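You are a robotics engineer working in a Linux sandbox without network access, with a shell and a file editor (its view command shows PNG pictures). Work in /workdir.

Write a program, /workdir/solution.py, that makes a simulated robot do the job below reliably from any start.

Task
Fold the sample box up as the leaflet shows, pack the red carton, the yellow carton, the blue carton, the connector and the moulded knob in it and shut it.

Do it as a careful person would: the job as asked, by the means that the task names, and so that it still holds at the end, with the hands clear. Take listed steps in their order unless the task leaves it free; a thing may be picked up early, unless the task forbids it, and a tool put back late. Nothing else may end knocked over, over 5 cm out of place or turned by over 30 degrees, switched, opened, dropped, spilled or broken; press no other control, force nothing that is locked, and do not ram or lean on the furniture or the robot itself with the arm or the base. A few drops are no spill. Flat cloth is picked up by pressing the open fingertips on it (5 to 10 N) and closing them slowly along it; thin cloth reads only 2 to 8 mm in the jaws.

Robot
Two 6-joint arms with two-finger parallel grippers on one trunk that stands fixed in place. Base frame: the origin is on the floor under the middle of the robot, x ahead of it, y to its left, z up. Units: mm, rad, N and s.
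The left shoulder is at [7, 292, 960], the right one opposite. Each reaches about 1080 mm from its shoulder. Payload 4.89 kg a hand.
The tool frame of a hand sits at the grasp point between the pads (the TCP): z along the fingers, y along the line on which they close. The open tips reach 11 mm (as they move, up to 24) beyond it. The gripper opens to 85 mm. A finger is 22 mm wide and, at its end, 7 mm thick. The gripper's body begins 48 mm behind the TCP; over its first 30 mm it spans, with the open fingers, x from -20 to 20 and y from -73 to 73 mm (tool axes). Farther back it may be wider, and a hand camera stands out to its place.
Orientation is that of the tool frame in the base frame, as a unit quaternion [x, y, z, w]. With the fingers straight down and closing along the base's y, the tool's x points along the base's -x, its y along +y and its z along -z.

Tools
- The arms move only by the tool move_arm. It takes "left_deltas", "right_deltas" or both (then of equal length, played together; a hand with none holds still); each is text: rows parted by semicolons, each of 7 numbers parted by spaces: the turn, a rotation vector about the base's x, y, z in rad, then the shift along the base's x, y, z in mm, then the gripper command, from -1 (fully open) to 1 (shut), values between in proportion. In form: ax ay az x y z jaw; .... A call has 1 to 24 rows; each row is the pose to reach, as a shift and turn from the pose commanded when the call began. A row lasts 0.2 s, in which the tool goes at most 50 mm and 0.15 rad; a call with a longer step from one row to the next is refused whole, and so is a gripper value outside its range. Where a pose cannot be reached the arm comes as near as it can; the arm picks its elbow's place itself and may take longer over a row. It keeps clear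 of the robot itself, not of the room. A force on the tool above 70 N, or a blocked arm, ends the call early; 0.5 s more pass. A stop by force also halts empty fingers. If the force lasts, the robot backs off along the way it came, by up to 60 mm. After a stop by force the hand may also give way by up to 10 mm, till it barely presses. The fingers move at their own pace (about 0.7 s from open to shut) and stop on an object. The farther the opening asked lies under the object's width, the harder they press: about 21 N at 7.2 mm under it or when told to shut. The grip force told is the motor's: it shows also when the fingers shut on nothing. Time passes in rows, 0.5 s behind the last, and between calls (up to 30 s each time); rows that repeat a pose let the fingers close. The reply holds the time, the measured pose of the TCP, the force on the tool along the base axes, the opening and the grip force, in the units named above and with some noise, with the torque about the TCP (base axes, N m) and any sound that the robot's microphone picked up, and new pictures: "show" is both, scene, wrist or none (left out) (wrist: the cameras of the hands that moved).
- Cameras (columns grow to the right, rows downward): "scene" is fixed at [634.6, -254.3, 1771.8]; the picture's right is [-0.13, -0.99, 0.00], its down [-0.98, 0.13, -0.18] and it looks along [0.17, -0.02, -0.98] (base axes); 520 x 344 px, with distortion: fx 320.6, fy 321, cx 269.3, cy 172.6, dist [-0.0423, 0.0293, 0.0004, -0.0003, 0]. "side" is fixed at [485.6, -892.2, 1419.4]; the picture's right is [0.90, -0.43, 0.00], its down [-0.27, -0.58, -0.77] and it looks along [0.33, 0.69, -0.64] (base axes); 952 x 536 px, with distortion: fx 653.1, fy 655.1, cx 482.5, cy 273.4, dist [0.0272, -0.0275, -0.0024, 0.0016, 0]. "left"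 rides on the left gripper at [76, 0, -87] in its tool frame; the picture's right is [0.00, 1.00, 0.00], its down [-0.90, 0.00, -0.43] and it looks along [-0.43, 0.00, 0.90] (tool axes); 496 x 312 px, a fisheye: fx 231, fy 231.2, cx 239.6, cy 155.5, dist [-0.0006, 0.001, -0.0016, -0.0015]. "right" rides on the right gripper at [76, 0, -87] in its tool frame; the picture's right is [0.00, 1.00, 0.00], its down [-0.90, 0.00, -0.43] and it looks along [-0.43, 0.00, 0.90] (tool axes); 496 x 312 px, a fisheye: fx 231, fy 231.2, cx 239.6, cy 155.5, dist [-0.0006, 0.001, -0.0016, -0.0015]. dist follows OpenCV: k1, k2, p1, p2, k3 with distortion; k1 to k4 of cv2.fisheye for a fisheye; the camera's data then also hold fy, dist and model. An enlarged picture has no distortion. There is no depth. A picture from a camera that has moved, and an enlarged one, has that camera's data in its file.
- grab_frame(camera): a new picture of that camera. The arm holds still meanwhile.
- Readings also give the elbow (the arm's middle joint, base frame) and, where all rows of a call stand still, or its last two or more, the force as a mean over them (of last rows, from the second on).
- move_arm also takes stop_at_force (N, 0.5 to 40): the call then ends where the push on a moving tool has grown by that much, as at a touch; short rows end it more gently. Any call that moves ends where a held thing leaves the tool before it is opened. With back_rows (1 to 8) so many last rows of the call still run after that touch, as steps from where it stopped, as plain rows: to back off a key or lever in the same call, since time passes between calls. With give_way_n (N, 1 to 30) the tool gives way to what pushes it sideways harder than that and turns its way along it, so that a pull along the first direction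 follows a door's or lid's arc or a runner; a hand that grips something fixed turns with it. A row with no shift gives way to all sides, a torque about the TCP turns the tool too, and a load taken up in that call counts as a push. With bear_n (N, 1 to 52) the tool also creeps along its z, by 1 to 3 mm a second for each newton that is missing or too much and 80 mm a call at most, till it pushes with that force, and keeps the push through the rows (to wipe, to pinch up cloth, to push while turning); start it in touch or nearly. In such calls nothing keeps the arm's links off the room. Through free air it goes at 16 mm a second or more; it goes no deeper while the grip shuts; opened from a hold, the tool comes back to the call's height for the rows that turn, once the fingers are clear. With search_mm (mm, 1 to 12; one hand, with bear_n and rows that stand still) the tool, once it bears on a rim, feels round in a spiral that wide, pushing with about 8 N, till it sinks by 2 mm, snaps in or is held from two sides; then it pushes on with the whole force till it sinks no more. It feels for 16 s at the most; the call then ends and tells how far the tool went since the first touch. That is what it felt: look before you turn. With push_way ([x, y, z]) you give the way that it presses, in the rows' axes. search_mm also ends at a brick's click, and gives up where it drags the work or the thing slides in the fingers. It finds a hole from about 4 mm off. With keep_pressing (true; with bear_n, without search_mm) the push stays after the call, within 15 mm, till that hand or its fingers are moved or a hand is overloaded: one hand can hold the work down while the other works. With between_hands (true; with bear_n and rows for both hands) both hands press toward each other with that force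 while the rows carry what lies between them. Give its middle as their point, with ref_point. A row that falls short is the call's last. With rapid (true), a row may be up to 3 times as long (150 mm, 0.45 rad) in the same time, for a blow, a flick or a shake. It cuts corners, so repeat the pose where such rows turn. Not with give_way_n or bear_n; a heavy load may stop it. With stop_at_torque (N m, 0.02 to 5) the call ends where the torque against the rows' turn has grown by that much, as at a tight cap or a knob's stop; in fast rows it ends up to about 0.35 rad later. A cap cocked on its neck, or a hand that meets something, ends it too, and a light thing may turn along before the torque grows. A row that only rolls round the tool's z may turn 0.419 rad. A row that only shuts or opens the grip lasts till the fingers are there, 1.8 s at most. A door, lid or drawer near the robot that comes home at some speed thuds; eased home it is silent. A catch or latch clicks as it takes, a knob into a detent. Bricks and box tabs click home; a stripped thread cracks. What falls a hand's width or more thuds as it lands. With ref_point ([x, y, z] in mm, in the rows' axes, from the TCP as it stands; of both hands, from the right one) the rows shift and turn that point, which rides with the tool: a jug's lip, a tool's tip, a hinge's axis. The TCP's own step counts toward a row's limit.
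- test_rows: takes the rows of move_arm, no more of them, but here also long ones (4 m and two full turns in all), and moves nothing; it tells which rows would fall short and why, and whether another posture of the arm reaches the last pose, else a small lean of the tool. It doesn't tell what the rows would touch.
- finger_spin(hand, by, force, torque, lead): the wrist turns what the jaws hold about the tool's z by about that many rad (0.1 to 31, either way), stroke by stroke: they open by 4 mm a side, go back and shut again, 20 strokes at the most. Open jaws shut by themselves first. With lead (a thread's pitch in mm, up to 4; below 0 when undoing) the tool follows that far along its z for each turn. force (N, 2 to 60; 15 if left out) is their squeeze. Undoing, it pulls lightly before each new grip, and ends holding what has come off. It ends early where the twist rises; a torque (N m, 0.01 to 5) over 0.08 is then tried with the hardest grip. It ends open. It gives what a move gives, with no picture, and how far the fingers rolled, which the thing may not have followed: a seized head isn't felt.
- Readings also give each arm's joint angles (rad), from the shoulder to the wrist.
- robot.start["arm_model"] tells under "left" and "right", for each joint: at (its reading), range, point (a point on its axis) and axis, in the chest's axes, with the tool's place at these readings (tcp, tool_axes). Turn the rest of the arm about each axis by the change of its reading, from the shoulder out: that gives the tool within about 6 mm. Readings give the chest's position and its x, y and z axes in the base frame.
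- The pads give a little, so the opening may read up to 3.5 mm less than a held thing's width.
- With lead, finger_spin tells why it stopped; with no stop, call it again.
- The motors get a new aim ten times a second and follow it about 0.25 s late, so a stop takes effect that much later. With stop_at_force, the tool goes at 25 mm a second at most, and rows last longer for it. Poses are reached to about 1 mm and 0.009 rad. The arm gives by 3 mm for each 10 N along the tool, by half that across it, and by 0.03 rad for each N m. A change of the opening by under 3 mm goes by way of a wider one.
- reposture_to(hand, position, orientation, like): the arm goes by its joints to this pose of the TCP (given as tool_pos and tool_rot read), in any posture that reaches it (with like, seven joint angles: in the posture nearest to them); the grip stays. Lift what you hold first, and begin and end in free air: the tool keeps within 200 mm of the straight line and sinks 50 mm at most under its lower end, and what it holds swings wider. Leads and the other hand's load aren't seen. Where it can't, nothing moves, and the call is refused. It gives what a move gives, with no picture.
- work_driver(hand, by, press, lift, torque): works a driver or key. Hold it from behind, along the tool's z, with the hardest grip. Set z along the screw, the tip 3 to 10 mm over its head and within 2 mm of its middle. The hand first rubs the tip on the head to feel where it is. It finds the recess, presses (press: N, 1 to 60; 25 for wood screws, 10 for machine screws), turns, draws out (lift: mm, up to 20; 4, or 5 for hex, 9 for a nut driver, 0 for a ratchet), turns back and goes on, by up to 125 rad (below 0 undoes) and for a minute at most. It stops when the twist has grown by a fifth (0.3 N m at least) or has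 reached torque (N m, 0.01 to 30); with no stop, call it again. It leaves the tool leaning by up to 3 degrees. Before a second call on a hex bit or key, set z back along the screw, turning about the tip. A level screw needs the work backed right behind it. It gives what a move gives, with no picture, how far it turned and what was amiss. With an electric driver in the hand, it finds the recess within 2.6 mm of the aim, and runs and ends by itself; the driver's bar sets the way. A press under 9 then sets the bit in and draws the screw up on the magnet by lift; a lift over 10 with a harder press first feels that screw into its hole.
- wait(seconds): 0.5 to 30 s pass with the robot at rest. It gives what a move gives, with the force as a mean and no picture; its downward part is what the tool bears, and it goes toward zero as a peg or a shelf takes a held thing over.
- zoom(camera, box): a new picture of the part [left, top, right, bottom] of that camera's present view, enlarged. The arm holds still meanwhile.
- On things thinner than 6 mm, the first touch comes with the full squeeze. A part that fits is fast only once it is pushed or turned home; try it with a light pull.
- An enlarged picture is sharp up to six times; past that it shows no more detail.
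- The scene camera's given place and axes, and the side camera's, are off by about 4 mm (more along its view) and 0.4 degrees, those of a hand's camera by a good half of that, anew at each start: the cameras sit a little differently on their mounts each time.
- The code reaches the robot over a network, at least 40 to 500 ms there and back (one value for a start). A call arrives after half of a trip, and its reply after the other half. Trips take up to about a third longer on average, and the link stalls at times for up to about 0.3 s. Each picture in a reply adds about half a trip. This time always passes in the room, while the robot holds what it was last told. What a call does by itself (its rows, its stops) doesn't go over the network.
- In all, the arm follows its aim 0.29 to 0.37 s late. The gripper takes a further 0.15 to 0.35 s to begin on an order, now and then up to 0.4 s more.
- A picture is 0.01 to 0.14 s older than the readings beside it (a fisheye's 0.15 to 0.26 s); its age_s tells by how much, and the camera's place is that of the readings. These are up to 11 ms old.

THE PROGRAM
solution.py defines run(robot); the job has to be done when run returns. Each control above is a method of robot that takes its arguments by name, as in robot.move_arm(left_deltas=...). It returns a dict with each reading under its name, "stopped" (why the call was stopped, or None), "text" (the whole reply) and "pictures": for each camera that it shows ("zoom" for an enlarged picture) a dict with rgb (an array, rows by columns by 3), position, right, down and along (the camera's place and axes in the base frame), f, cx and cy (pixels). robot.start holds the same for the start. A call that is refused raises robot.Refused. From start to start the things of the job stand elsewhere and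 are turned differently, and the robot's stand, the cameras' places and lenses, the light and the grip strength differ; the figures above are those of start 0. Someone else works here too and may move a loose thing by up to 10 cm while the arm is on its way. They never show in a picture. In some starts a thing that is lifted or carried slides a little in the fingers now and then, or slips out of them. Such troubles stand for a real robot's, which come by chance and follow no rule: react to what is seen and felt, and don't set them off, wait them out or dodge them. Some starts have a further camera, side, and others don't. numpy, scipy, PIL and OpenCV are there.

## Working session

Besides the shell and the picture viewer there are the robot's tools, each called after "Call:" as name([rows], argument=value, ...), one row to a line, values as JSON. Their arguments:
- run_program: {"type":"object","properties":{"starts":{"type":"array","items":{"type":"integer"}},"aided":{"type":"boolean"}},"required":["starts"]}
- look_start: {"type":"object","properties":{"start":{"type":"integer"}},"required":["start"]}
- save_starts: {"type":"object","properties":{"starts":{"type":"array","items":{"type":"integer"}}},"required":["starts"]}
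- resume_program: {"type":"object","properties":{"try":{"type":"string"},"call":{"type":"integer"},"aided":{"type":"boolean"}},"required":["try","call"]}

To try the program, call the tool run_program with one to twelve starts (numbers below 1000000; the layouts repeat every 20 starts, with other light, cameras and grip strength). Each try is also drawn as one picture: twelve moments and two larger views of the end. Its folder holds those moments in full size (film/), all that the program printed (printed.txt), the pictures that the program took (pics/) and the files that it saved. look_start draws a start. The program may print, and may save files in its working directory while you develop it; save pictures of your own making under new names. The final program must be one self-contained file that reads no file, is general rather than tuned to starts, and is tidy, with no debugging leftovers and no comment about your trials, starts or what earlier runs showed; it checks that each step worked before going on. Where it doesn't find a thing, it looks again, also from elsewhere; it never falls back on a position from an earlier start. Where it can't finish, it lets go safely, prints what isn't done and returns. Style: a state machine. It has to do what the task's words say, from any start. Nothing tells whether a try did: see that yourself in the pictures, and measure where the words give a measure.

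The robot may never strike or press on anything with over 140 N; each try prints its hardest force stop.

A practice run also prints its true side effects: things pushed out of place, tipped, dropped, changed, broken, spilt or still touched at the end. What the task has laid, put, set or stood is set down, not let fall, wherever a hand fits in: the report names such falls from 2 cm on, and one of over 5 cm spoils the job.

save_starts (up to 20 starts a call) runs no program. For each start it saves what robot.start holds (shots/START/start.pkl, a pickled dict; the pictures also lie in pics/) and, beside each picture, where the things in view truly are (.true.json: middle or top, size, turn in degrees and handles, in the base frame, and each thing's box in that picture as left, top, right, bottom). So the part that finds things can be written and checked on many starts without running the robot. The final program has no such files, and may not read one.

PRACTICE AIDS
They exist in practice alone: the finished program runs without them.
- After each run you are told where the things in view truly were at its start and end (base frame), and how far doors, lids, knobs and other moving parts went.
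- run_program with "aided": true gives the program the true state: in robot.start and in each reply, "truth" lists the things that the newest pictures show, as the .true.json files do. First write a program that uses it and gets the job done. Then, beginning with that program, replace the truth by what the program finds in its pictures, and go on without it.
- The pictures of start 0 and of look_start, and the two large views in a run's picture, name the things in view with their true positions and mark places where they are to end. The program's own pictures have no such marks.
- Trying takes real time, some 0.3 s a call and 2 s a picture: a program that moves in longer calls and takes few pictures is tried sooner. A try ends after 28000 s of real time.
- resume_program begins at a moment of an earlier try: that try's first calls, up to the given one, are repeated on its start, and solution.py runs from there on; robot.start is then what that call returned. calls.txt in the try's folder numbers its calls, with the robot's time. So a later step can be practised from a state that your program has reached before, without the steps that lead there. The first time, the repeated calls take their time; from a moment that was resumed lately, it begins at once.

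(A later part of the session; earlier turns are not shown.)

Call:
run_program(starts=[0,101,102,103,104,105,106,107,110,14,15,19], aided=true)

```text
start 0: the program ran to its end; ended at 657 s after 224 calls; force stops 0; side effects: none; picture: runs/041_start0/film.png
truly, at the start (base frame, mm): sample box middle [735.0, -280.0, 741.0], turned -48.0 degrees; red carton middle [841.0, -471.0, 748.0], turned -70.0 degrees; sample box inside top [736.0, -279.0, 743.0], turned -48.0 degrees; yellow carton middle [671.0, -488.0, 748.0], turned -176.0 degrees; blue carton middle [935.0, -546.0, 748.0], turned 10.0 degrees; connector middle [775.0, 39.0, 748.0], turned 12.0 degrees; moulded knob middle [749.0, -26.0, 748.0], turned -133.0 degrees; sample box inner wall middle [637.0, -369.0, 741.0], turned to 0.0 degrees (shut 90.0, open 0.0); sample box wall top middle [654.0, -353.0, 741.0], turned to -0.0 degrees (shut 90.0, open 0.0); sample box front wall middle [672.0, -337.0, 741.0], turned to -0.0 degrees (shut 90.0, open 0.0); sample box left front ear middle [599.0, -259.0, 741.0], turned to -0.0 degrees (shut 90.0, open 0.0); sample box right front ear middle [743.0, -418.0, 741.0], turned to -0.0 degrees (shut 90.0, open 0.0); sample box left side middle [663.0, -201.0, 741.0], turned to 0.0 degrees (shut 90.0, open 0.0); sample box right side middle [807.0, -360.0, 741.0], turned to 0.0 degrees (shut 90.0, open 0.0); sample box left back ear middle [726.0, -145.0, 741.0], turned to 0.0 degrees (shut 90.0, open 0.0); sample box left lid wing middle [794.0, -96.0, 741.0], turned to 0.0 degrees (shut 90.0, open 0.0)
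truly, at the end (base frame, mm): sample box middle [757.0, -172.0, 741.0], turned 89.0 degrees; red carton middle [735.0, -121.0, 751.0], turned 88.0 degrees; sample box inside top [755.0, -172.0, 743.0], turned 89.0 degrees; yellow carton middle [735.0, -171.0, 751.0], turned -91.0 degrees; blue carton middle [736.0, -222.0, 751.0], turned 89.0 degrees; connector middle [780.0, -142.0, 751.0], turned 90.0 degrees; moulded knob middle [781.0, -215.0, 751.0], turned -164.0 degrees; sample box right lid wing middle [753.0, -89.0, 766.0], turned to 87.3 degrees (shut 90.0, open 0.0); sample box left lid wing middle [751.0, -253.0, 765.0], turned to 91.3 degrees (shut 90.0, open 0.0); sample box right back ear middle [697.0, -108.0, 762.0], turned to 89.6 degrees (shut 90.0, open 0.0); sample box right side middle [758.0, -85.0, 762.0], turned to 89.4 degrees (shut 90.0, open 0.0); sample box left side middle [756.0, -259.0, 762.0], turned to 89.4 degrees (shut 90.0, open 0.0); sample box left back ear middle [696.0, -235.0, 762.0], turned to 89.6 degrees (shut 90.0, open 0.0); sample box lid middle [750.0, -172.0, 781.0], turned to 94.7 degrees (shut 90.0, open 0.0); sample box back wall middle [692.0, -171.0, 762.0], turned to 87.1 degrees (shut 90.0, open 0.0); sample box left front ear middle [817.0, -233.0, 762.0], turned to 89.5 degrees (shut 90.0, open 0.0)
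truly, parts that move: sample box inner wall turns from 90 (shut) to 0 (open) degrees: 0 at the start, 0 to 121.4 on the way, 98.3 at the end; sample box wall top turns from 90 (shut) to 0 (open) degrees: -0 at the start, -0 to 89.7 on the way, 80.6 at the end; sample box front wall turns from 90 (shut) to 0 (open) degrees: -0 at the start, -0.1 to 91.7 on the way, 89.4 at the end; sample box left front ear turns from 90 (shut) to 0 (open) degrees: -0 at the start, -3.8 to 147.7 on the way, 89.5 at the end; sample box right front ear turns from 90 (shut) to 0 (open) degrees: -0 at the start, -7.8 to 138.2 on the way, 89.5 at the end; sample box left side turns from 90 (shut) to 0 (open) degrees: 0 at the start, -0.2 to 136.1 on the way, 89.4 at the end; sample box right side turns from 90 (shut) to 0 (open) degrees: 0 at the start, 0 to 138.1 on the way, 89.4 at the end; sample box left back ear turns from 90 (shut) to 0 (open) degrees: 0 at the start, -3.7 to 144.8 on the way, 89.6 at the end
The box is folded, packed and shut.

start 101: the program ran to its end; ended at 665 s after 216 calls; force stops 0; side effects: none; picture: runs/041_start101/film.png
truly, at the start (base frame, mm): sample box middle [752.0, -161.0, 741.0], turned -74.0 degrees; red carton middle [791.0, -348.0, 748.0], turned -130.0 degrees; sample box inside top [754.0, -160.0, 743.0], turned -74.0 degrees; yellow carton middle [705.0, -369.0, 748.0], turned -92.0 degrees; blue carton middle [871.0, -476.0, 748.0], turned -33.0 degrees; connector middle [639.0, 0.0, 748.0], turned -76.0 degrees; moulded knob middle [836.0, 57.0, 748.0], turned 107.0 degrees; sample box left front ear middle [639.0, -82.0, 741.0], turned to -0.0 degrees (shut 90.0, open 0.0); sample box left side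 middle [722.0, -58.0, 741.0], turned to 0.0 degrees (shut 90.0, open 0.0); sample box right front ear middle [699.0, -287.0, 741.0], turned to -0.0 degrees (shut 90.0, open 0.0); sample box inner wall middle [625.0, -197.0, 741.0], turned to 0.0 degrees (shut 90.0, open 0.0); sample box wall top middle [648.0, -191.0, 741.0], turned to -0.0 degrees (shut 90.0, open 0.0); sample box left back ear middle [803.0, -35.0, 741.0], turned to 0.0 degrees (shut 90.0, open 0.0); sample box front wall middle [671.0, -184.0, 741.0], turned to -0.0 degrees (shut 90.0, open 0.0); sample box right side middle [782.0, -264.0, 741.0], turned to 0.0 degrees (shut 90.0, open 0.0); sample box back wall middle [834.0, -137.0, 741.0], turned to -0.0 degrees (shut 90.0, open 0.0)
truly, at the end (base frame, mm): sample box middle [753.0, -170.0, 741.0], turned 90.0 degrees; red carton middle [731.0, -121.0, 751.0], turned -91.0 degrees; sample box inside top [751.0, -170.0, 743.0], turned 90.0 degrees; yellow carton middle [727.0, -169.0, 751.0], turned -91.0 degrees; blue carton middle [727.0, -220.0, 751.0], turned 89.0 degrees; connector middle [774.0, -142.0, 751.0], turned -90.0 degrees; moulded knob middle [776.0, -210.0, 751.0], turned 77.0 degrees; sample box left lid wing middle [748.0, -252.0, 766.0], turned to 90.9 degrees (shut 90.0, open 0.0); sample box right lid wing middle [748.0, -88.0, 766.0], turned to 90.2 degrees (shut 90.0, open 0.0); sample box left side middle [753.0, -257.0, 762.0], turned to 89.4 degrees (shut 90.0, open 0.0); sample box left back ear middle [692.0, -233.0, 762.0], turned to 89.3 degrees (shut 90.0, open 0.0); sample box right side middle [753.0, -83.0, 762.0], turned to 89.4 degrees (shut 90.0, open 0.0); sample box right back ear middle [692.0,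 -107.0, 762.0], turned to 89.3 degrees (shut 90.0, open 0.0); sample box lid middle [746.0, -170.0, 781.0], turned to 94.5 degrees (shut 90.0, open 0.0); sample box left front ear middle [814.0, -231.0, 762.0], turned to 89.5 degrees (shut 90.0, open 0.0); sample box back wall middle [688.0, -170.0, 762.0], turned to 87.0 degrees (shut 90.0, open 0.0)
truly, parts that move: sample box left front ear turns from 90 (shut) to 0 (open) degrees: -0 at the start, -0.8 to 141 on the way, 89.5 at the end; sample box left side turns from 90 (shut) to 0 (open) degrees: 0 at the start, -0.1 to 134.5 on the way, 89.4 at the end; sample box right front ear turns from 90 (shut) to 0 (open) degrees: -0 at the start, -5.7 to 140.6 on the way, 89.5 at the end; sample box inner wall turns from 90 (shut) to 0 (open) degrees: 0 at the start, 0 to 123 on the way, 101.6 at the end; sample box wall top turns from 90 (shut) to 0 (open) degrees: -0 at the start, -0 to 90.1 on the way, 77.2 at the end; sample box left back ear turns from 90 (shut) to 0 (open) degrees: 0 at the start, -0.7 to 142.9 on the way, 89.3 at the end; sample box front wall turns from 90 (shut) to 0 (open) degrees: -0 at the start, -0.1 to 90.8 on the way, 89.4 at the end; sample box right side turns from 90 (shut) to 0 (open) degrees: 0 at the start, -0.1 to 137.1 on the way, 89.4 at the end
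The box is folded, packed and shut.

start 102: the program ran to its end; ended at 57 s after 23 calls; force stops 0; side effects: none; picture: runs/041_start102/film.png
truly, at the start (base frame, mm): sample box middle [653.0, 363.0, 741.0], turned -25.0 degrees; red carton middle [876.0, 150.0, 748.0], turned -112.0 degrees; sample box inside top [654.0, 365.0, 743.0], turned -25.0 degrees; yellow carton middle [916.0, 305.0, 748.0], turned -161.0 degrees; blue carton middle [835.0, 339.0, 748.0], turned 31.0 degrees; connector middle [505.0, 520.0, 748.0], turned -82.0 degrees; moulded knob middle [565.0, 613.0, 748.0], turned 91.0 degrees; spacer sleeve middle [424.0, 797.0, 756.0], turned -45.0 degrees; black thumb nut middle [352.0, 796.0, 754.0], turned -135.0 degrees; sample box left back ear middle [592.0, 485.0, 741.0], turned to 0.0 degrees (shut 90.0, open 0.0); short brush strip middle [445.0, 856.0, 779.0], turned -45.0 degrees; spacer sleeve middle [385.0, 835.0, 756.0], turned -45.0 degrees; sample box left lid wing middle [636.0, 556.0, 741.0], turned to 0.0 degrees (shut 90.0, open 0.0); sample box left side middle [556.0, 409.0, 741.0], turned to 0.0 degrees (shut 90.0, open 0.0); black thumb nut middle [309.0, 840.0, 754.0], turned -135.0 degrees; sample box inner wall middle [598.0, 243.0, 741.0], turned to -0.0 degrees (shut 90.0, open 0.0)
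truly, at the end (base frame, mm): sample box middle [653.0, 363.0, 741.0], turned -25.0 degrees; red carton middle [876.0, 150.0, 748.0], turned -112.0 degrees; sample box inside top [654.0, 365.0, 743.0], turned -25.0 degrees; yellow carton middle [916.0, 305.0, 748.0], turned -161.0 degrees; blue carton middle [835.0, 339.0, 748.0], turned 31.0 degrees; connector middle [505.0, 520.0, 748.0], turned -82.0 degrees; moulded knob middle [565.0, 613.0, 748.0], turned 91.0 degrees; sample box left back ear middle [592.0, 485.0, 742.0], turned to 0.0 degrees (shut 90.0, open 0.0); sample box right back ear middle [786.0, 394.0, 742.0], turned to 0.0 degrees (shut 90.0, open 0.0); sample box left side middle [556.0, 409.0, 742.0], turned to 0.0 degrees (shut 90.0, open 0.0); sample box left lid wing middle [636.0, 556.0, 741.0], turned to -0.0 degrees (shut 90.0, open 0.0); sample box right side middle [751.0, 318.0, 742.0], turned to 0.0 degrees (shut 90.0, open 0.0); sample box back wall middle [689.0, 440.0, 741.0], turned to 0.0 degrees (shut 90.0, open 0.0); sample box right lid wing middle [812.0, 474.0, 741.0], turned to -0.0 degrees (shut 90.0, open 0.0); sample box lid middle [723.0, 512.0, 741.0], turned to -0.0 degrees (shut 90.0, open 0.0); sample box right front ear middle [714.0, 240.0, 742.0], turned to -0.0 degrees (shut 90.0, open 0.0)
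truly, parts that move: sample box left back ear turns from 90 (shut) to 0 (open) degrees: 0 at the start, 0 to 0 on the way, 0 at the end; sample box left lid wing turns from 90 (shut) to 0 (open) degrees: 0 at the start, 0 to 0 on the way, -0 at the end; sample box left side turns from 90 (shut) to 0 (open) degrees: 0 at the start, 0 to 0 on the way, 0 at the end; sample box inner wall turns from 90 (shut) to 0 (open) degrees: -0 at the start, -0 to -0 on the way, -0 at the end; sample box back wall turns from 90 (shut) to 0 (open) degrees: -0 at the start, -0 to -0 on the way, 0 at the end; sample box front wall turns from 90 (shut) to 0 (open) degrees: -0 at the start, -0 to -0 on the way, 0 at the end; sample box wall top turns from 90 (shut) to 0 (open) degrees: -0 at the start, -0 to -0 on the way, -0 at the end; sample box right side turns from 90 (shut) to 0 (open) degrees: 0 at the start, 0 to 0 on the way, 0 at the end
Trouble in bringing the blank to the edge: a pose is out of reach
Trouble in bringing the blank to the edge: a pose is out of reach
Trouble in bringing the blank to the edge: a pose is out of reach
Trouble in bringing the blank to the edge: a pose is out of reach

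start 103: the program ran to its end; ended at 364 s after 134 calls; force stops 5, the hardest at 70 N; side effects: sb box lid is still touched; picture: runs/041_start103/film.png
truly, at the start (base frame, mm): sample box middle [717.0, -214.0, 741.0], turned -106.0 degrees; red carton middle [642.0, -416.0, 748.0], turned -159.0 degrees; sample box inside top [719.0, -215.0, 743.0], turned -106.0 degrees; yellow carton middle [781.0, -428.0, 748.0], turned 6.0 degrees; blue carton middle [956.0, -425.0, 748.0], turned -113.0 degrees; connector middle [716.0, 45.0, 748.0], turned -91.0 degrees; moulded knob middle [855.0, 23.0, 748.0], turned -172.0 degrees; sample box right front ear middle [605.0, -294.0, 741.0], turned to -0.0 degrees (shut 90.0, open 0.0); sample box left front ear middle [663.0, -88.0, 741.0], turned to -0.0 degrees (shut 90.0, open 0.0); sample box inner wall middle [590.0, -179.0, 741.0], turned to -0.0 degrees (shut 90.0, open 0.0); sample box wall top middle [613.0, -185.0, 741.0], turned to -0.0 degrees (shut 90.0, open 0.0); sample box right side middle [689.0, -318.0, 741.0], turned to 0.0 degrees (shut 90.0, open 0.0); sample box front wall middle [636.0, -191.0, 741.0], turned to -0.0 degrees (shut 90.0, open 0.0); sample box left side middle [746.0, -111.0, 741.0], turned to 0.0 degrees (shut 90.0, open 0.0); sample box right back ear middle [770.0, -340.0, 741.0], turned to 0.0 degrees (shut 90.0, open 0.0); sample box left back ear middle [827.0, -134.0, 741.0], turned to 0.0 degrees (shut 90.0, open 0.0)
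truly, at the end (base frame, mm): sample box middle [762.0, -167.0, 742.0], turned 87.0 degrees; red carton middle [642.0, -416.0, 748.0], turned -159.0 degrees; sample box inside top [760.0, -167.0, 743.0], turned 87.0 degrees; yellow carton middle [781.0, -428.0, 748.0], turned 6.0 degrees; blue carton middle [956.0, -425.0, 748.0], turned -113.0 degrees; connector middle [716.0, 45.0, 748.0], turned -91.0 degrees; moulded knob middle [855.0, 23.0, 748.0], turned -172.0 degrees; sample box lid middle [598.0, -157.0, 741.0], turned to 0.0 degrees (shut 90.0, open 0.0); sample box right lid wing middle [601.0, -60.0, 742.0], turned to 0.3 degrees (shut 90.0, open 0.0); sample box left lid wing middle [590.0, -254.0, 742.0], turned to 0.5 degrees (shut 90.0, open 0.0); sample box back wall middle [677.0, -162.0, 742.0], turned to -0.0 degrees (shut 90.0, open 0.0); sample box left back ear middle [693.0, -227.0, 762.0], turned to 78.9 degrees (shut 90.0, open 0.0); sample box lid flap middle [523.0, -153.0, 741.0], turned to -0.1 degrees (shut 90.0, open 0.0); sample box right back ear middle [701.0, -99.0, 762.0], turned to 79.3 degrees (shut 90.0, open 0.0); sample box left side middle [757.0, -253.0, 762.0], turned to 89.0 degrees (shut 90.0, open 0.0); sample box right side middle [767.0, -80.0, 762.0], turned to 89.0 degrees (shut 90.0, open 0.0)
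truly, parts that move: sample box right front ear turns from 90 (shut) to 0 (open) degrees: -0 at the start, -5.5 to 138.8 on the way, 89.5 at the end; sample box left front ear turns from 90 (shut) to 0 (open) degrees: -0 at the start, -10.8 to 139.2 on the way, 89.5 at the end; sample box inner wall turns from 90 (shut) to 0 (open) degrees: -0 at the start, -0 to 122.9 on the way, 89.7 at the end; sample box wall top turns from 90 (shut) to 0 (open) degrees: -0 at the start, -0 to 89.5 on the way, 89.3 at the end; sample box right side turns from 90 (shut) to 0 (open) degrees: 0 at the start, 0 to 137 on the way, 89 at the end; sample box front wall turns from 90 (shut) to 0 (open) degrees: -0 at the start, -1.8 to 91.6 on the way, 89.3 at the end; sample box left side turns from 90 (shut) to 0 (open) degrees: 0 at the start, -0.2 to 139.5 on the way, 89 at the end; sample box right back ear turns from 90 (shut) to 0 (open) degrees: 0 at the start, -5.5 to 142.6 on the way, 79.3 at the end
Trouble in raising the flaps of the lid: stopped in row 3 (left hand): the force on the tool passed its limit at 70 N (the readings are from after the stop); the commanded pose is now the measured one
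Trouble in raising the flaps of the lid: stopped in row 3 (left hand): the force on the tool passed its limit at 70 N (the readings are from after the stop); the commanded pose is now the measured one
Trouble in raising the flaps of the lid: stopped in row 3 (left hand): the force on the tool passed its limit at 70 N (the readings are from after the stop); the commanded pose is now the measured one
Trouble in raising the flaps of the lid: stopped in row 3 (left hand): the force on the tool passed its limit at 70 N (the readings are from after the stop); the commanded pose is now the measured one

start 104: the program ran to its end; ended at 646 s after 216 calls; force stops 0; side effects: none; picture: runs/041_start104/film.png
truly, at the start (base frame, mm): sample box middle [773.0, -259.0, 741.0], turned -107.0 degrees; red carton middle [696.0, -574.0, 748.0], turned -166.0 degrees; sample box inside top [774.0, -260.0, 743.0], turned -107.0 degrees; yellow carton middle [949.0, -558.0, 748.0], turned 15.0 degrees; blue carton middle [837.0, -490.0, 748.0], turned 67.0 degrees; connector middle [886.0, -8.0, 748.0], turned -174.0 degrees; moulded knob middle [679.0, -46.0, 748.0], turned 88.0 degrees; sample box left front ear middle [722.0, -131.0, 741.0], turned to -0.0 degrees (shut 90.0, open 0.0); sample box right front ear middle [658.0, -335.0, 741.0], turned to -0.0 degrees (shut 90.0, open 0.0); sample box inner wall middle [646.0, -220.0, 741.0], turned to 0.0 degrees (shut 90.0, open 0.0); sample box wall top middle [669.0, -227.0, 741.0], turned to -0.0 degrees (shut 90.0, open 0.0); sample box right side middle [740.0, -362.0, 741.0], turned to 0.0 degrees (shut 90.0, open 0.0); sample box front wall middle [692.0, -234.0, 741.0], turned to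 -0.0 degrees (shut 90.0, open 0.0); sample box left side middle [805.0, -157.0, 741.0], turned to 0.0 degrees (shut 90.0, open 0.0); black thumb nut middle [812.0, 214.0, 754.0], turned 180.0 degrees
truly, at the end (base frame, mm): sample box middle [758.0, -172.0, 741.0], turned 90.0 degrees; red carton middle [737.0, -125.0, 751.0], turned -90.0 degrees; sample box inside top [756.0, -172.0, 743.0], turned 90.0 degrees; yellow carton middle [736.0, -171.0, 751.0], turned 90.0 degrees; blue carton middle [738.0, -220.0, 751.0], turned 90.0 degrees; connector middle [781.0, -145.0, 751.0], turned -90.0 degrees; moulded knob middle [779.0, -211.0, 751.0], turned 59.0 degrees; sample box left lid wing middle [753.0, -253.0, 767.0], turned to 91.6 degrees (shut 90.0, open 0.0); sample box right lid wing middle [753.0, -89.0, 767.0], turned to 87.7 degrees (shut 90.0, open 0.0); sample box left side middle [758.0, -259.0, 762.0], turned to 89.3 degrees (shut 90.0, open 0.0); sample box left back ear middle [697.0, -235.0, 762.0], turned to 89.3 degrees (shut 90.0, open 0.0); sample box right side middle [758.0, -85.0, 762.0], turned to 89.3 degrees (shut 90.0, open 0.0); sample box right back ear middle [697.0, -108.0, 762.0], turned to 89.3 degrees (shut 90.0, open 0.0); sample box lid middle [751.0, -172.0, 782.0], turned to 93.8 degrees (shut 90.0, open 0.0); sample box back wall middle [693.0, -172.0, 762.0], turned to 86.9 degrees (shut 90.0, open 0.0); sample box left front ear middle [819.0, -233.0, 762.0], turned to 89.5 degrees (shut 90.0, open 0.0)
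truly, parts that move: sample box left front ear turns from 90 (shut) to 0 (open) degrees: -0 at the start, -2.9 to 141.4 on the way, 89.5 at the end; sample box right front ear turns from 90 (shut) to 0 (open) degrees: -0 at the start, -5.9 to 137.5 on the way, 89.5 at the end; sample box inner wall turns from 90 (shut) to 0 (open) degrees: 0 at the start, 0 to 123.1 on the way, 99.4 at the end; sample box wall top turns from 90 (shut) to 0 (open) degrees: -0 at the start, -0 to 89.4 on the way, 79.5 at the end; sample box right side turns from 90 (shut) to 0 (open) degrees: 0 at the start, 0 to 137.2 on the way, 89.3 at the end; sample box front wall turns from 90 (shut) to 0 (open) degrees: -0 at the start, -0.1 to 91.8 on the way, 89.4 at the end; sample box left side turns from 90 (shut) to 0 (open) degrees: 0 at the start, -0.2 to 135.8 on the way, 89.3 at the end; sample box back wall turns from 90 (shut) to 0 (open) degrees: -0 at the start, -0.3 to 90.6 on the way, 86.9 at the end
The box is folded, packed and shut.

start 105: the program ran to its end; ended at 350 s after 128 calls; force stops 2, the hardest at 75 N; side effects: none; picture: runs/041_start105/film.png
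truly, at the start (base frame, mm): sample box middle [744.0, -167.0, 741.0], turned -65.0 degrees; red carton middle [838.0, -485.0, 748.0], turned 11.0 degrees; sample box inside top [746.0, -166.0, 743.0], turned -65.0 degrees; yellow carton middle [968.0, -483.0, 748.0], turned -162.0 degrees; blue carton middle [689.0, -434.0, 748.0], turned -20.0 degrees; connector middle [722.0, 81.0, 748.0], turned 4.0 degrees; moulded knob middle [682.0, 30.0, 748.0], turned -99.0 degrees; sample box left side middle [700.0, -69.0, 741.0], turned to 0.0 degrees (shut 90.0, open 0.0); sample box left front ear middle [621.0, -106.0, 741.0], turned to -0.0 degrees (shut 90.0, open 0.0); sample box left back ear middle [776.0, -35.0, 741.0], turned to 0.0 degrees (shut 90.0, open 0.0); sample box left lid wing middle [855.0, -9.0, 741.0], turned to 0.0 degrees (shut 90.0, open 0.0); sample box front wall middle [667.0, -202.0, 741.0], turned to -0.0 degrees (shut 90.0, open 0.0); sample box wall top middle [646.0, -212.0, 741.0], turned to -0.0 degrees (shut 90.0, open 0.0); sample box back wall middle [821.0, -131.0, 741.0], turned to -0.0 degrees (shut 90.0, open 0.0); sample box inner wall middle [624.0, -222.0, 741.0], turned to 0.0 degrees (shut 90.0, open 0.0); sample box lid middle [894.0, -98.0, 741.0], turned to -0.0 degrees (shut 90.0, open 0.0)
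truly, at the end (base frame, mm): sample box middle [675.0, -142.0, 741.0], turned -91.0 degrees; red carton middle [838.0, -484.0, 748.0], turned 10.0 degrees; sample box inside top [677.0, -142.0, 743.0], turned -91.0 degrees; yellow carton middle [983.0, -494.0, 748.0], turned -136.0 degrees; blue carton middle [689.0, -434.0, 748.0], turned -20.0 degrees; connector middle [722.0, 81.0, 748.0], turned 4.0 degrees; moulded knob middle [682.0, 30.0, 748.0], turned -99.0 degrees; sample box left front ear middle [609.0, -76.0, 766.0], turned to 76.2 degrees (shut 90.0, open 0.0); sample box right front ear middle [602.0, -211.0, 767.0], turned to 62.4 degrees (shut 90.0, open 0.0); sample box front wall middle [591.0, -142.0, 748.0], turned to 17.4 degrees (shut 90.0, open 0.0); sample box inner wall middle [575.0, -141.0, 777.0], turned to 68.7 degrees (shut 90.0, open 0.0); sample box left side middle [676.0, -52.0, 762.0], turned to 79.5 degrees (shut 90.0, open 0.0); sample box right side middle [674.0, -234.0, 761.0], turned to 75.3 degrees (shut 90.0, open 0.0); sample box wall top middle [569.0, -141.0, 756.0], turned to 27.7 degrees (shut 90.0, open 0.0); sample box right back ear middle [739.0, -212.0, 767.0], turned to 81.0 degrees (shut 90.0, open 0.0); sample box left back ear middle [741.0, -75.0, 766.0], turned to 79.3 degrees (shut 90.0, open 0.0)
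truly, parts that move: sample box left side turns from 90 (shut) to 0 (open) degrees: 0 at the start, -0.1 to 136.2 on the way, 79.5 at the end; sample box left front ear turns from 90 (shut) to 0 (open) degrees: -0 at the start, -3.8 to 140.2 on the way, 76.2 at the end; sample box left back ear turns from 90 (shut) to 0 (open) degrees: 0 at the start, -3.7 to 144.3 on the way, 79.3 at the end; sample box left lid wing turns from 90 (shut) to 0 (open) degrees: 0 at the start, 0 to 1.3 on the way, 1.3 at the end; sample box front wall turns from 90 (shut) to 0 (open) degrees: -0 at the start, -0.1 to 91.6 on the way, 17.4 at the end; sample box wall top turns from 90 (shut) to 0 (open) degrees: -0 at the start, -0 to 59.7 on the way, 27.7 at the end; sample box back wall turns from 90 (shut) to 0 (open) degrees: -0 at the start, -1.8 to 1.1 on the way, 0.3 at the end; sample box inner wall turns from 90 (shut) to 0 (open) degrees: 0 at the start, 0 to 123.4 on the way, 68.7 at the end
Trouble in locking the front wall: stopped in row 1 (left hand): the force on the tool passed its limit at 70 N (the readings are from after the stop); the commanded pose is now the measured one
Trouble in locking the front wall: stopped in row 11 (right hand): the force on the tool passed its limit at 75 N (the readings are from after the stop); the commanded pose is now the measured one
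Trouble in locking the front wall: the box seems to have moved
Trouble in locking the front wall: nothing bears the hand where it presses

start 106: the program ran to its end; ended at 706 s after 261 calls; force stops 2, the hardest at 70 N; side effects: none; picture: runs/041_start106/film.png
truly, at the start (base frame, mm): sample box middle [764.0, -195.0, 741.0], turned -113.0 degrees; red carton middle [712.0, -459.0, 748.0], turned 6.0 degrees; sample box inside top [766.0, -195.0, 743.0], turned -113.0 degrees; yellow carton middle [814.0, -402.0, 748.0], turned -164.0 degrees; blue carton middle [950.0, -470.0, 748.0], turned -27.0 degrees; connector middle [730.0, 29.0, 748.0], turned 31.0 degrees; moulded knob middle [851.0, 13.0, 748.0], turned -86.0 degrees; sample box left front ear middle [727.0, -62.0, 741.0], turned to -0.0 degrees (shut 90.0, open 0.0); sample box inner wall middle [642.0, -143.0, 741.0], turned to 0.0 degrees (shut 90.0, open 0.0); sample box wall top middle [664.0, -152.0, 741.0], turned to -0.0 degrees (shut 90.0, open 0.0); sample box front wall middle [686.0, -161.0, 741.0], turned to -0.0 degrees (shut 90.0, open 0.0); sample box right front ear middle [643.0, -259.0, 741.0], turned to -0.0 degrees (shut 90.0, open 0.0); sample box left side middle [806.0, -96.0, 741.0], turned to 0.0 degrees (shut 90.0, open 0.0); sample box right side middle [722.0, -293.0, 741.0], turned to 0.0 degrees (shut 90.0, open 0.0)
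truly, at the end (base frame, mm): sample box middle [756.0, -170.0, 741.0], turned 90.0 degrees; red carton middle [736.0, -124.0, 751.0], turned 88.0 degrees; sample box inside top [755.0, -170.0, 743.0], turned 90.0 degrees; yellow carton middle [737.0, -173.0, 751.0], turned -90.0 degrees; blue carton middle [736.0, -227.0, 751.0], turned 90.0 degrees; connector middle [777.0, -143.0, 751.0], turned 90.0 degrees; moulded knob middle [780.0, -211.0, 751.0], turned -118.0 degrees; sample box right lid wing middle [752.0, -88.0, 768.0], turned to 90.0 degrees (shut 90.0, open 0.0); sample box left lid wing middle [752.0, -252.0, 768.0], turned to 88.9 degrees (shut 90.0, open 0.0); sample box right side middle [756.0, -83.0, 762.0], turned to 89.0 degrees (shut 90.0, open 0.0); sample box right back ear middle [695.0, -106.0, 762.0], turned to 89.2 degrees (shut 90.0, open 0.0); sample box left side middle [756.0, -257.0, 762.0], turned to 89.0 degrees (shut 90.0, open 0.0); sample box left back ear middle [695.0, -233.0, 762.0], turned to 89.2 degrees (shut 90.0, open 0.0); sample box lid middle [749.0, -170.0, 783.0], turned to 92.9 degrees (shut 90.0, open 0.0); sample box right front ear middle [817.0, -109.0, 762.0], turned to 89.5 degrees (shut 90.0, open 0.0); sample box back wall middle [691.0, -170.0, 762.0], turned to 86.8 degrees (shut 90.0, open 0.0)
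truly, parts that move: sample box left front ear turns from 90 (shut) to 0 (open) degrees: -0 at the start, -5.3 to 141.6 on the way, 89.5 at the end; sample box inner wall turns from 90 (shut) to 0 (open) degrees: 0 at the start, 0 to 109.5 on the way, 96.6 at the end; sample box wall top turns from 90 (shut) to 0 (open) degrees: -0 at the start, -0 to 91.6 on the way, 82.4 at the end; sample box front wall turns from 90 (shut) to 0 (open) degrees: -0 at the start, -0.1 to 91.1 on the way, 89.3 at the end; sample box right front ear turns from 90 (shut) to 0 (open) degrees: -0 at the start, -1.2 to 133.7 on the way, 89.5 at the end; sample box left side turns from 90 (shut) to 0 (open) degrees: 0 at the start, -0.2 to 137 on the way, 89 at the end; sample box right side turns from 90 (shut) to 0 (open) degrees: 0 at the start, 0 to 134.8 on the way, 89 at the end; sample box back wall turns from 90 (shut) to 0 (open) degrees: -0 at the start, -0.2 to 90.5 on the way, 86.8 at the end
Trouble in locking the front wall: stopped in row 1 (left hand): the force on the tool passed its limit at 70 N (the readings are from after the stop); the commanded pose is now the measured one
Trouble in locking the front wall: stopped in row 1 (left hand): the force on the tool passed its limit at 70 N (the readings are from after the stop); the commanded pose is now the measured one
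The box is folded, packed and shut.

start 107: the program ran to its end; ended at 648 s after 231 calls; force stops 0; side effects: none; picture: runs/041_start107/film.png
truly, at the start (base frame, mm): sample box middle [756.0, -293.0, 741.0], turned -61.0 degrees; red carton middle [835.0, -491.0, 748.0], turned -43.0 degrees; sample box inside top [758.0, -292.0, 743.0], turned -61.0 degrees; yellow carton middle [653.0, -489.0, 748.0], turned -42.0 degrees; blue carton middle [896.0, -422.0, 748.0], turned 158.0 degrees; connector middle [829.0, 10.0, 748.0], turned 12.0 degrees; moulded knob middle [869.0, -42.0, 748.0], turned 153.0 degrees; sample box left back ear middle [778.0, -158.0, 741.0], turned to 0.0 degrees (shut 90.0, open 0.0); sample box left side middle [705.0, -199.0, 741.0], turned to 0.0 degrees (shut 90.0, open 0.0); spacer sleeve middle [863.0, 264.0, 756.0], turned -90.0 degrees; black thumb nut middle [812.0, 314.0, 754.0], turned -180.0 degrees; sample box left lid wing middle [855.0, -127.0, 741.0], turned to 0.0 degrees (shut 90.0, open 0.0); sample box inner wall middle [641.0, -357.0, 741.0], turned to 0.0 degrees (shut 90.0, open 0.0); sample box left front ear middle [629.0, -241.0, 741.0], turned to -0.0 degrees (shut 90.0, open 0.0); sample box wall top middle [661.0, -345.0, 741.0], turned to -0.0 degrees (shut 90.0, open 0.0); spacer sleeve middle [863.0, 318.0, 756.0], turned -90.0 degrees
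truly, at the end (base frame, mm): sample box middle [759.0, -170.0, 741.0], turned 90.0 degrees; red carton middle [737.0, -123.0, 751.0], turned 88.0 degrees; sample box inside top [757.0, -170.0, 743.0], turned 90.0 degrees; yellow carton middle [738.0, -171.0, 751.0], turned 90.0 degrees; blue carton middle [735.0, -218.0, 751.0], turned -91.0 degrees; connector middle [780.0, -142.0, 751.0], turned 90.0 degrees; moulded knob middle [780.0, -210.0, 751.0], turned 120.0 degrees; sample box right lid wing middle [754.0, -88.0, 767.0], turned to 88.5 degrees (shut 90.0, open 0.0); sample box left lid wing middle [753.0, -252.0, 767.0], turned to 90.1 degrees (shut 90.0, open 0.0); sample box right back ear middle [698.0, -107.0, 762.0], turned to 89.3 degrees (shut 90.0, open 0.0); sample box left back ear middle [697.0, -234.0, 762.0], turned to 89.3 degrees (shut 90.0, open 0.0); sample box right side middle [759.0, -84.0, 762.0], turned to 89.2 degrees (shut 90.0, open 0.0); sample box left side middle [758.0, -257.0, 762.0], turned to 89.2 degrees (shut 90.0, open 0.0); sample box lid middle [751.0, -170.0, 782.0], turned to 93.4 degrees (shut 90.0, open 0.0); sample box back wall middle [693.0, -170.0, 762.0], turned to 86.9 degrees (shut 90.0, open 0.0); sample box right front ear middle [820.0, -110.0, 762.0], turned to 89.5 degrees (shut 90.0, open 0.0)
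truly, parts that move: sample box left back ear turns from 90 (shut) to 0 (open) degrees: 0 at the start, -4.7 to 143.7 on the way, 89.3 at the end; sample box left side turns from 90 (shut) to 0 (open) degrees: 0 at the start, -0.2 to 136.6 on the way, 89.2 at the end; sample box left lid wing turns from 90 (shut) to 0 (open) degrees: 0 at the start, 0 to 156.5 on the way, 90.1 at the end; sample box inner wall turns from 90 (shut) to 0 (open) degrees: 0 at the start, 0 to 121.9 on the way, 98.9 at the end; sample box left front ear turns from 90 (shut) to 0 (open) degrees: -0 at the start, -4.7 to 144.3 on the way, 89.5 at the end; sample box wall top turns from 90 (shut) to 0 (open) degrees: -0 at the start, -0 to 89.6 on the way, 80 at the end; sample box front wall turns from 90 (shut) to 0 (open) degrees: -0 at the start, -0 to 91.7 on the way, 89.4 at the end; sample box back wall turns from 90 (shut) to 0 (open) degrees: -0 at the start, -0.2 to 90.6 on the way, 86.9 at the end
Trouble in packing the things: the red carton is not in the jaws
The box is folded, packed and shut.

start 110: the program ran to its end; ended at 691 s after 229 calls; force stops 0; side effects: none; picture: runs/041_start110/film.png
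truly, at the start (base frame, mm): sample box middle [816.0, -285.0, 741.0], turned -72.0 degrees; red carton middle [767.0, -501.0, 748.0], turned -78.0 degrees; sample box inside top [818.0, -285.0, 743.0], turned -72.0 degrees; yellow carton middle [926.0, -453.0, 748.0], turned -95.0 degrees; blue carton middle [1041.0, -446.0, 748.0], turned 142.0 degrees; connector middle [771.0, -110.0, 748.0], turned 84.0 degrees; moulded knob middle [901.0, 16.0, 748.0], turned -141.0 degrees; sample box inner wall middle [691.0, -326.0, 741.0], turned to 0.0 degrees (shut 90.0, open 0.0); sample box left front ear middle [701.0, -210.0, 741.0], turned to -0.0 degrees (shut 90.0, open 0.0); sample box wall top middle [713.0, -319.0, 741.0], turned to -0.0 degrees (shut 90.0, open 0.0); sample box right front ear middle [767.0, -414.0, 741.0], turned to -0.0 degrees (shut 90.0, open 0.0); sample box left side middle [783.0, -184.0, 741.0], turned to 0.0 degrees (shut 90.0, open 0.0); sample box front wall middle [736.0, -312.0, 741.0], turned to -0.0 degrees (shut 90.0, open 0.0)
truly, at the end (base frame, mm): sample box middle [754.0, -142.0, 741.0], turned 90.0 degrees; red carton middle [733.0, -95.0, 751.0], turned 89.0 degrees; sample box inside top [752.0, -142.0, 743.0], turned 90.0 degrees; yellow carton middle [732.0, -142.0, 751.0], turned -89.0 degrees; blue carton middle [732.0, -190.0, 751.0], turned -91.0 degrees; connector middle [777.0, -113.0, 751.0], turned 90.0 degrees; moulded knob middle [774.0, -181.0, 751.0], turned -171.0 degrees; sample box left lid wing middle [749.0, -225.0, 767.0], turned to 88.8 degrees (shut 90.0, open 0.0); sample box right lid wing middle [749.0, -60.0, 767.0], turned to 89.3 degrees (shut 90.0, open 0.0); sample box right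 back ear middle [693.0, -79.0, 762.0], turned to 89.3 degrees (shut 90.0, open 0.0); sample box left side middle [754.0, -229.0, 762.0], turned to 89.4 degrees (shut 90.0, open 0.0); sample box left back ear middle [693.0, -205.0, 762.0], turned to 89.3 degrees (shut 90.0, open 0.0); sample box right side middle [754.0, -56.0, 762.0], turned to 89.4 degrees (shut 90.0, open 0.0); sample box lid middle [747.0, -142.0, 782.0], turned to 93.2 degrees (shut 90.0, open 0.0); sample box back wall middle [689.0, -142.0, 762.0], turned to 86.9 degrees (shut 90.0, open 0.0); sample box left front ear middle [815.0, -203.0, 762.0], turned to 89.5 degrees (shut 90.0, open 0.0)
truly, parts that move: sample box inner wall turns from 90 (shut) to 0 (open) degrees: 0 at the start, 0 to 123.8 on the way, 98.1 at the end; sample box left front ear turns from 90 (shut) to 0 (open) degrees: -0 at the start, -4.7 to 145.3 on the way, 89.5 at the end; sample box wall top turns from 90 (shut) to 0 (open) degrees: -0 at the start, -0 to 89.3 on the way, 80.8 at the end; sample box right front ear turns from 90 (shut) to 0 (open) degrees: -0 at the start, -8 to 136 on the way, 89.5 at the end; sample box left side turns from 90 (shut) to 0 (open) degrees: 0 at the start, -0.2 to 136.6 on the way, 89.4 at the end; sample box front wall turns from 90 (shut) to 0 (open) degrees: -0 at the start, -0.1 to 91.8 on the way, 89.3 at the end; sample box back wall turns from 90 (shut) to 0 (open) degrees: -0 at the start, -0.2 to 90.6 on the way, 86.9 at the end; sample box right side turns from 90 (shut) to 0 (open) degrees: 0 at the start, 0 to 138.1 on the way, 89.4 at the end
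The box is folded, packed and shut.

start 14: the program ran to its end; ended at 619 s after 224 calls; force stops 0; side effects: none; picture: runs/041_start14/film.png
truly, at the start (base frame, mm): sample box middle [822.0, -231.0, 741.0], turned -36.0 degrees; red carton middle [697.0, -441.0, 748.0], turned -159.0 degrees; sample box inside top [823.0, -229.0, 743.0], turned -36.0 degrees; yellow carton middle [805.0, -445.0, 748.0], turned -19.0 degrees; blue carton middle [1017.0, -347.0, 748.0], turned -9.0 degrees; connector middle [780.0, 104.0, 748.0], turned -172.0 degrees; moulded knob middle [773.0, 41.0, 748.0], turned -132.0 degrees; sample box inner wall middle [744.0, -337.0, 741.0], turned to 0.0 degrees (shut 90.0, open 0.0); sample box wall top middle [758.0, -318.0, 741.0], turned to 0.0 degrees (shut 90.0, open 0.0); sample box front wall middle [772.0, -299.0, 741.0], turned to -0.0 degrees (shut 90.0, open 0.0); sample box left front ear middle [685.0, -237.0, 741.0], turned to 0.0 degrees (shut 90.0, open 0.0); sample box right front ear middle [858.0, -363.0, 741.0], turned to -0.0 degrees (shut 90.0, open 0.0); sample box left back ear middle [786.0, -100.0, 741.0], turned to 0.0 degrees (shut 90.0, open 0.0); sample box left side middle [736.0, -167.0, 741.0], turned to 0.0 degrees (shut 90.0, open 0.0); sample box left lid wing middle [842.0, -39.0, 741.0], turned to 0.0 degrees (shut 90.0, open 0.0)
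truly, at the end (base frame, mm): sample box middle [765.0, -172.0, 741.0], turned 90.0 degrees; red carton middle [741.0, -124.0, 751.0], turned -90.0 degrees; sample box inside top [763.0, -172.0, 743.0], turned 90.0 degrees; yellow carton middle [743.0, -177.0, 751.0], turned 89.0 degrees; blue carton middle [742.0, -220.0, 751.0], turned 90.0 degrees; connector middle [788.0, -145.0, 751.0], turned -89.0 degrees; moulded knob middle [786.0, -212.0, 751.0], turned -153.0 degrees; sample box left lid wing middle [760.0, -254.0, 767.0], turned to 88.2 degrees (shut 90.0, open 0.0); sample box right lid wing middle [760.0, -89.0, 767.0], turned to 87.2 degrees (shut 90.0, open 0.0); sample box left back ear middle [704.0, -235.0, 762.0], turned to 89.3 degrees (shut 90.0, open 0.0); sample box right back ear middle [704.0, -108.0, 762.0], turned to 89.3 degrees (shut 90.0, open 0.0); sample box left side middle [765.0, -258.0, 762.0], turned to 89.3 degrees (shut 90.0, open 0.0); sample box right side middle [765.0, -85.0, 762.0], turned to 89.3 degrees (shut 90.0, open 0.0); sample box lid middle [758.0, -172.0, 782.0], turned to 93.5 degrees (shut 90.0, open 0.0); sample box back wall middle [700.0, -172.0, 762.0], turned to 86.9 degrees (shut 90.0, open 0.0); sample box right front ear middle [826.0, -110.0, 762.0], turned to 89.5 degrees (shut 90.0, open 0.0)
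truly, parts that move: sample box inner wall turns from 90 (shut) to 0 (open) degrees: 0 at the start, 0 to 122.1 on the way, 100.4 at the end; sample box wall top turns from 90 (shut) to 0 (open) degrees: 0 at the start, 0 to 89.4 on the way, 78.4 at the end; sample box front wall turns from 90 (shut) to 0 (open) degrees: -0 at the start, -0.1 to 91.7 on the way, 89.4 at the end; sample box left front ear turns from 90 (shut) to 0 (open) degrees: 0 at the start, -4.7 to 144.2 on the way, 89.5 at the end; sample box right front ear turns from 90 (shut) to 0 (open) degrees: -0 at the start, -7.3 to 138.8 on the way, 89.5 at the end; sample box left back ear turns from 90 (shut) to 0 (open) degrees: 0 at the start, -4.7 to 144 on the way, 89.3 at the end; sample box left side turns from 90 (shut) to 0 (open) degrees: 0 at the start, -0.2 to 136.6 on the way, 89.3 at the end; sample box left lid wing turns from 90 (shut) to 0 (open) degrees: 0 at the start, 0 to 152.8 on the way, 88.2 at the end
The box is folded, packed and shut.

start 15: the program ran to its end; ended at 747 s after 256 calls; force stops 3, the hardest at 70 N; side effects: none; picture: runs/041_start15/film.png
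truly, at the start (base frame, mm): sample box middle [799.0, -242.0, 741.0], turned -119.0 degrees; red carton middle [737.0, -418.0, 748.0], turned -24.0 degrees; sample box inside top [800.0, -243.0, 743.0], turned -119.0 degrees; yellow carton middle [652.0, -357.0, 748.0], turned 73.0 degrees; blue carton middle [840.0, -514.0, 748.0], turned 97.0 degrees; connector middle [834.0, -25.0, 748.0], turned -126.0 degrees; moulded knob middle [708.0, -45.0, 748.0], turned -101.0 degrees; sample box inner wall middle [684.0, -177.0, 741.0], turned to 0.0 degrees (shut 90.0, open 0.0); sample box wall top middle [704.0, -189.0, 741.0], turned to -0.0 degrees (shut 90.0, open 0.0); sample box left front ear middle [776.0, -106.0, 741.0], turned to -0.0 degrees (shut 90.0, open 0.0); sample box front wall middle [725.0, -201.0, 741.0], turned to -0.0 degrees (shut 90.0, open 0.0); sample box right front ear middle [671.0, -293.0, 741.0], turned to -0.0 degrees (shut 90.0, open 0.0); sample box right side middle [747.0, -335.0, 741.0], turned to 0.0 degrees (shut 90.0, open 0.0); sample box left side middle [851.0, -148.0, 741.0], turned to 0.0 degrees (shut 90.0, open 0.0); sample box right back ear middle [820.0, -376.0, 741.0], turned to 0.0 degrees (shut 90.0, open 0.0)
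truly, at the end (base frame, mm): sample box middle [757.0, -170.0, 741.0], turned 90.0 degrees; red carton middle [736.0, -124.0, 751.0], turned 91.0 degrees; sample box inside top [755.0, -170.0, 743.0], turned 90.0 degrees; yellow carton middle [737.0, -168.0, 751.0], turned 91.0 degrees; blue carton middle [739.0, -221.0, 751.0], turned -90.0 degrees; connector middle [781.0, -141.0, 751.0], turned -90.0 degrees; moulded knob middle [781.0, -210.0, 751.0], turned -120.0 degrees; sample box right lid wing middle [752.0, -88.0, 767.0], turned to 91.3 degrees (shut 90.0, open 0.0); sample box left lid wing middle [753.0, -253.0, 767.0], turned to 87.2 degrees (shut 90.0, open 0.0); sample box right back ear middle [696.0, -107.0, 762.0], turned to 89.3 degrees (shut 90.0, open 0.0); sample box right side middle [757.0, -83.0, 762.0], turned to 89.3 degrees (shut 90.0, open 0.0); sample box left side middle [758.0, -257.0, 762.0], turned to 89.3 degrees (shut 90.0, open 0.0); sample box left back ear middle [696.0, -234.0, 762.0], turned to 89.3 degrees (shut 90.0, open 0.0); sample box lid middle [750.0, -170.0, 782.0], turned to 93.3 degrees (shut 90.0, open 0.0); sample box back wall middle [692.0, -170.0, 762.0], turned to 86.9 degrees (shut 90.0, open 0.0); sample box left front ear middle [818.0, -231.0, 762.0], turned to 89.5 degrees (shut 90.0, open 0.0)
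truly, parts that move: sample box inner wall turns from 90 (shut) to 0 (open) degrees: 0 at the start, 0 to 123.7 on the way, 99.4 at the end; sample box wall top turns from 90 (shut) to 0 (open) degrees: -0 at the start, -0 to 89.4 on the way, 79.4 at the end; sample box left front ear turns from 90 (shut) to 0 (open) degrees: -0 at the start, -5.8 to 138.8 on the way, 89.5 at the end; sample box front wall turns from 90 (shut) to 0 (open) degrees: -0 at the start, -0.1 to 91.6 on the way, 89.4 at the end; sample box right front ear turns from 90 (shut) to 0 (open) degrees: -0 at the start, -5.6 to 139.3 on the way, 89.5 at the end; sample box right side turns from 90 (shut) to 0 (open) degrees: 0 at the start, 0 to 137 on the way, 89.3 at the end; sample box left side turns from 90 (shut) to 0 (open) degrees: 0 at the start, -0.2 to 137.1 on the way, 89.3 at the end; sample box right back ear turns from 90 (shut) to 0 (open) degrees: 0 at the start, -5.5 to 144.8 on the way, 89.3 at the end
Trouble in raising the sides: stopped in row 3 (right hand): the force on the tool passed its limit at 70 N (the readings are from after the stop); the commanded pose is now the measured one
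Trouble in raising the sides: stopped in row 4 (right hand): the force on the tool passed its limit at 70 N (the readings are from after the stop); the commanded pose is now the measured one
Trouble in raising the sides: stopped in row 4 (right hand): the force on the tool passed its limit at 70 N (the readings are from after the stop); the commanded pose is now the measured one
The box is folded, packed and shut.

start 19: the program ran to its end; ended at 472 s after 160 calls; force stops 2, the hardest at 70 N; side effects: sb box left front ear is still touched; picture: runs/041_start19/film.png
truly, at the start (base frame, mm): sample box middle [759.0, -222.0, 741.0], turned -117.0 degrees; red carton middle [872.0, -517.0, 748.0], turned 36.0 degrees; sample box inside top [761.0, -223.0, 743.0], turned -117.0 degrees; yellow carton middle [784.0, -484.0, 748.0], turned -94.0 degrees; blue carton middle [972.0, -502.0, 748.0], turned -1.0 degrees; connector middle [912.0, -39.0, 748.0], turned -151.0 degrees; moulded knob middle [832.0, -61.0, 748.0], turned -173.0 degrees; sample box right front ear middle [634.0, -278.0, 741.0], turned to -0.0 degrees (shut 90.0, open 0.0); sample box right side middle [711.0, -318.0, 741.0], turned to 0.0 degrees (shut 90.0, open 0.0); sample box left front ear middle [731.0, -88.0, 741.0], turned to -0.0 degrees (shut 90.0, open 0.0); sample box inner wall middle [642.0, -162.0, 741.0], turned to 0.0 degrees (shut 90.0, open 0.0); sample box wall top middle [662.0, -173.0, 741.0], turned to -0.0 degrees (shut 90.0, open 0.0); sample box front wall middle [684.0, -184.0, 741.0], turned to -0.0 degrees (shut 90.0, open 0.0); black thumb nut middle [812.0, 264.0, 754.0], turned 180.0 degrees
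truly, at the end (base frame, mm): sample box middle [680.0, -202.0, 741.0], turned -91.0 degrees; red carton middle [872.0, -517.0, 748.0], turned 36.0 degrees; sample box inside top [681.0, -202.0, 743.0], turned -91.0 degrees; yellow carton middle [784.0, -484.0, 748.0], turned -94.0 degrees; blue carton middle [972.0, -502.0, 748.0], turned -1.0 degrees; connector middle [912.0, -39.0, 748.0], turned -151.0 degrees; moulded knob middle [832.0, -61.0, 748.0], turned -173.0 degrees; sample box right front ear middle [605.0, -269.0, 766.0], turned to 61.5 degrees (shut 90.0, open 0.0); sample box left front ear middle [617.0, -141.0, 761.0], turned to 83.0 degrees (shut 90.0, open 0.0); sample box front wall middle [595.0, -200.0, 742.0], turned to 0.5 degrees (shut 90.0, open 0.0); sample box inner wall middle [570.0, -200.0, 765.0], turned to 63.7 degrees (shut 90.0, open 0.0); sample box wall top middle [571.0, -200.0, 744.0], turned to 28.8 degrees (shut 90.0, open 0.0); sample box left side middle [682.0, -117.0, 762.0], turned to 92.2 degrees (shut 90.0, open 0.0); sample box right side middle [677.0, -293.0, 762.0], turned to 79.3 degrees (shut 90.0, open 0.0); sample box left back ear middle [745.0, -142.0, 761.0], turned to 82.6 degrees (shut 90.0, open 0.0); sample box right back ear middle [743.0, -272.0, 766.0], turned to 79.3 degrees (shut 90.0, open 0.0)
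truly, parts that move: sample box right front ear turns from 90 (shut) to 0 (open) degrees: -0 at the start, -2.8 to 136.1 on the way, 61.5 at the end; sample box right side turns from 90 (shut) to 0 (open) degrees: 0 at the start, 0 to 135.7 on the way, 79.3 at the end; sample box left front ear turns from 90 (shut) to 0 (open) degrees: -0 at the start, -8.2 to 147.3 on the way, 83 at the end; sample box inner wall turns from 90 (shut) to 0 (open) degrees: 0 at the start, 0 to 124.4 on the way, 63.7 at the end; sample box wall top turns from 90 (shut) to 0 (open) degrees: -0 at the start, -0 to 59.9 on the way, 28.8 at the end; sample box front wall turns from 90 (shut) to 0 (open) degrees: -0 at the start, -0.1 to 91.7 on the way, 0.5 at the end; sample box back wall turns from 90 (shut) to 0 (open) degrees: -0 at the start, -0.3 to 1.5 on the way, 0.1 at the end; sample box left side turns from 90 (shut) to 0 (open) degrees: 0 at the start, -0.2 to 138.2 on the way, 92.2 at the end
Trouble in locking the front wall: stopped in row 1 (left hand): the force on the tool passed its limit at 70 N (the readings are from after the stop); the commanded pose is now the measured one
Trouble in locking the front wall: stopped in row 1 (left hand): the force on the tool passed its limit at 70 N (the readings are from after the stop); the commanded pose is now the measured one
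Trouble in locking the front wall: the tabs have not clicked home
Trouble in locking the front wall: nothing bears the hand where it presses
```

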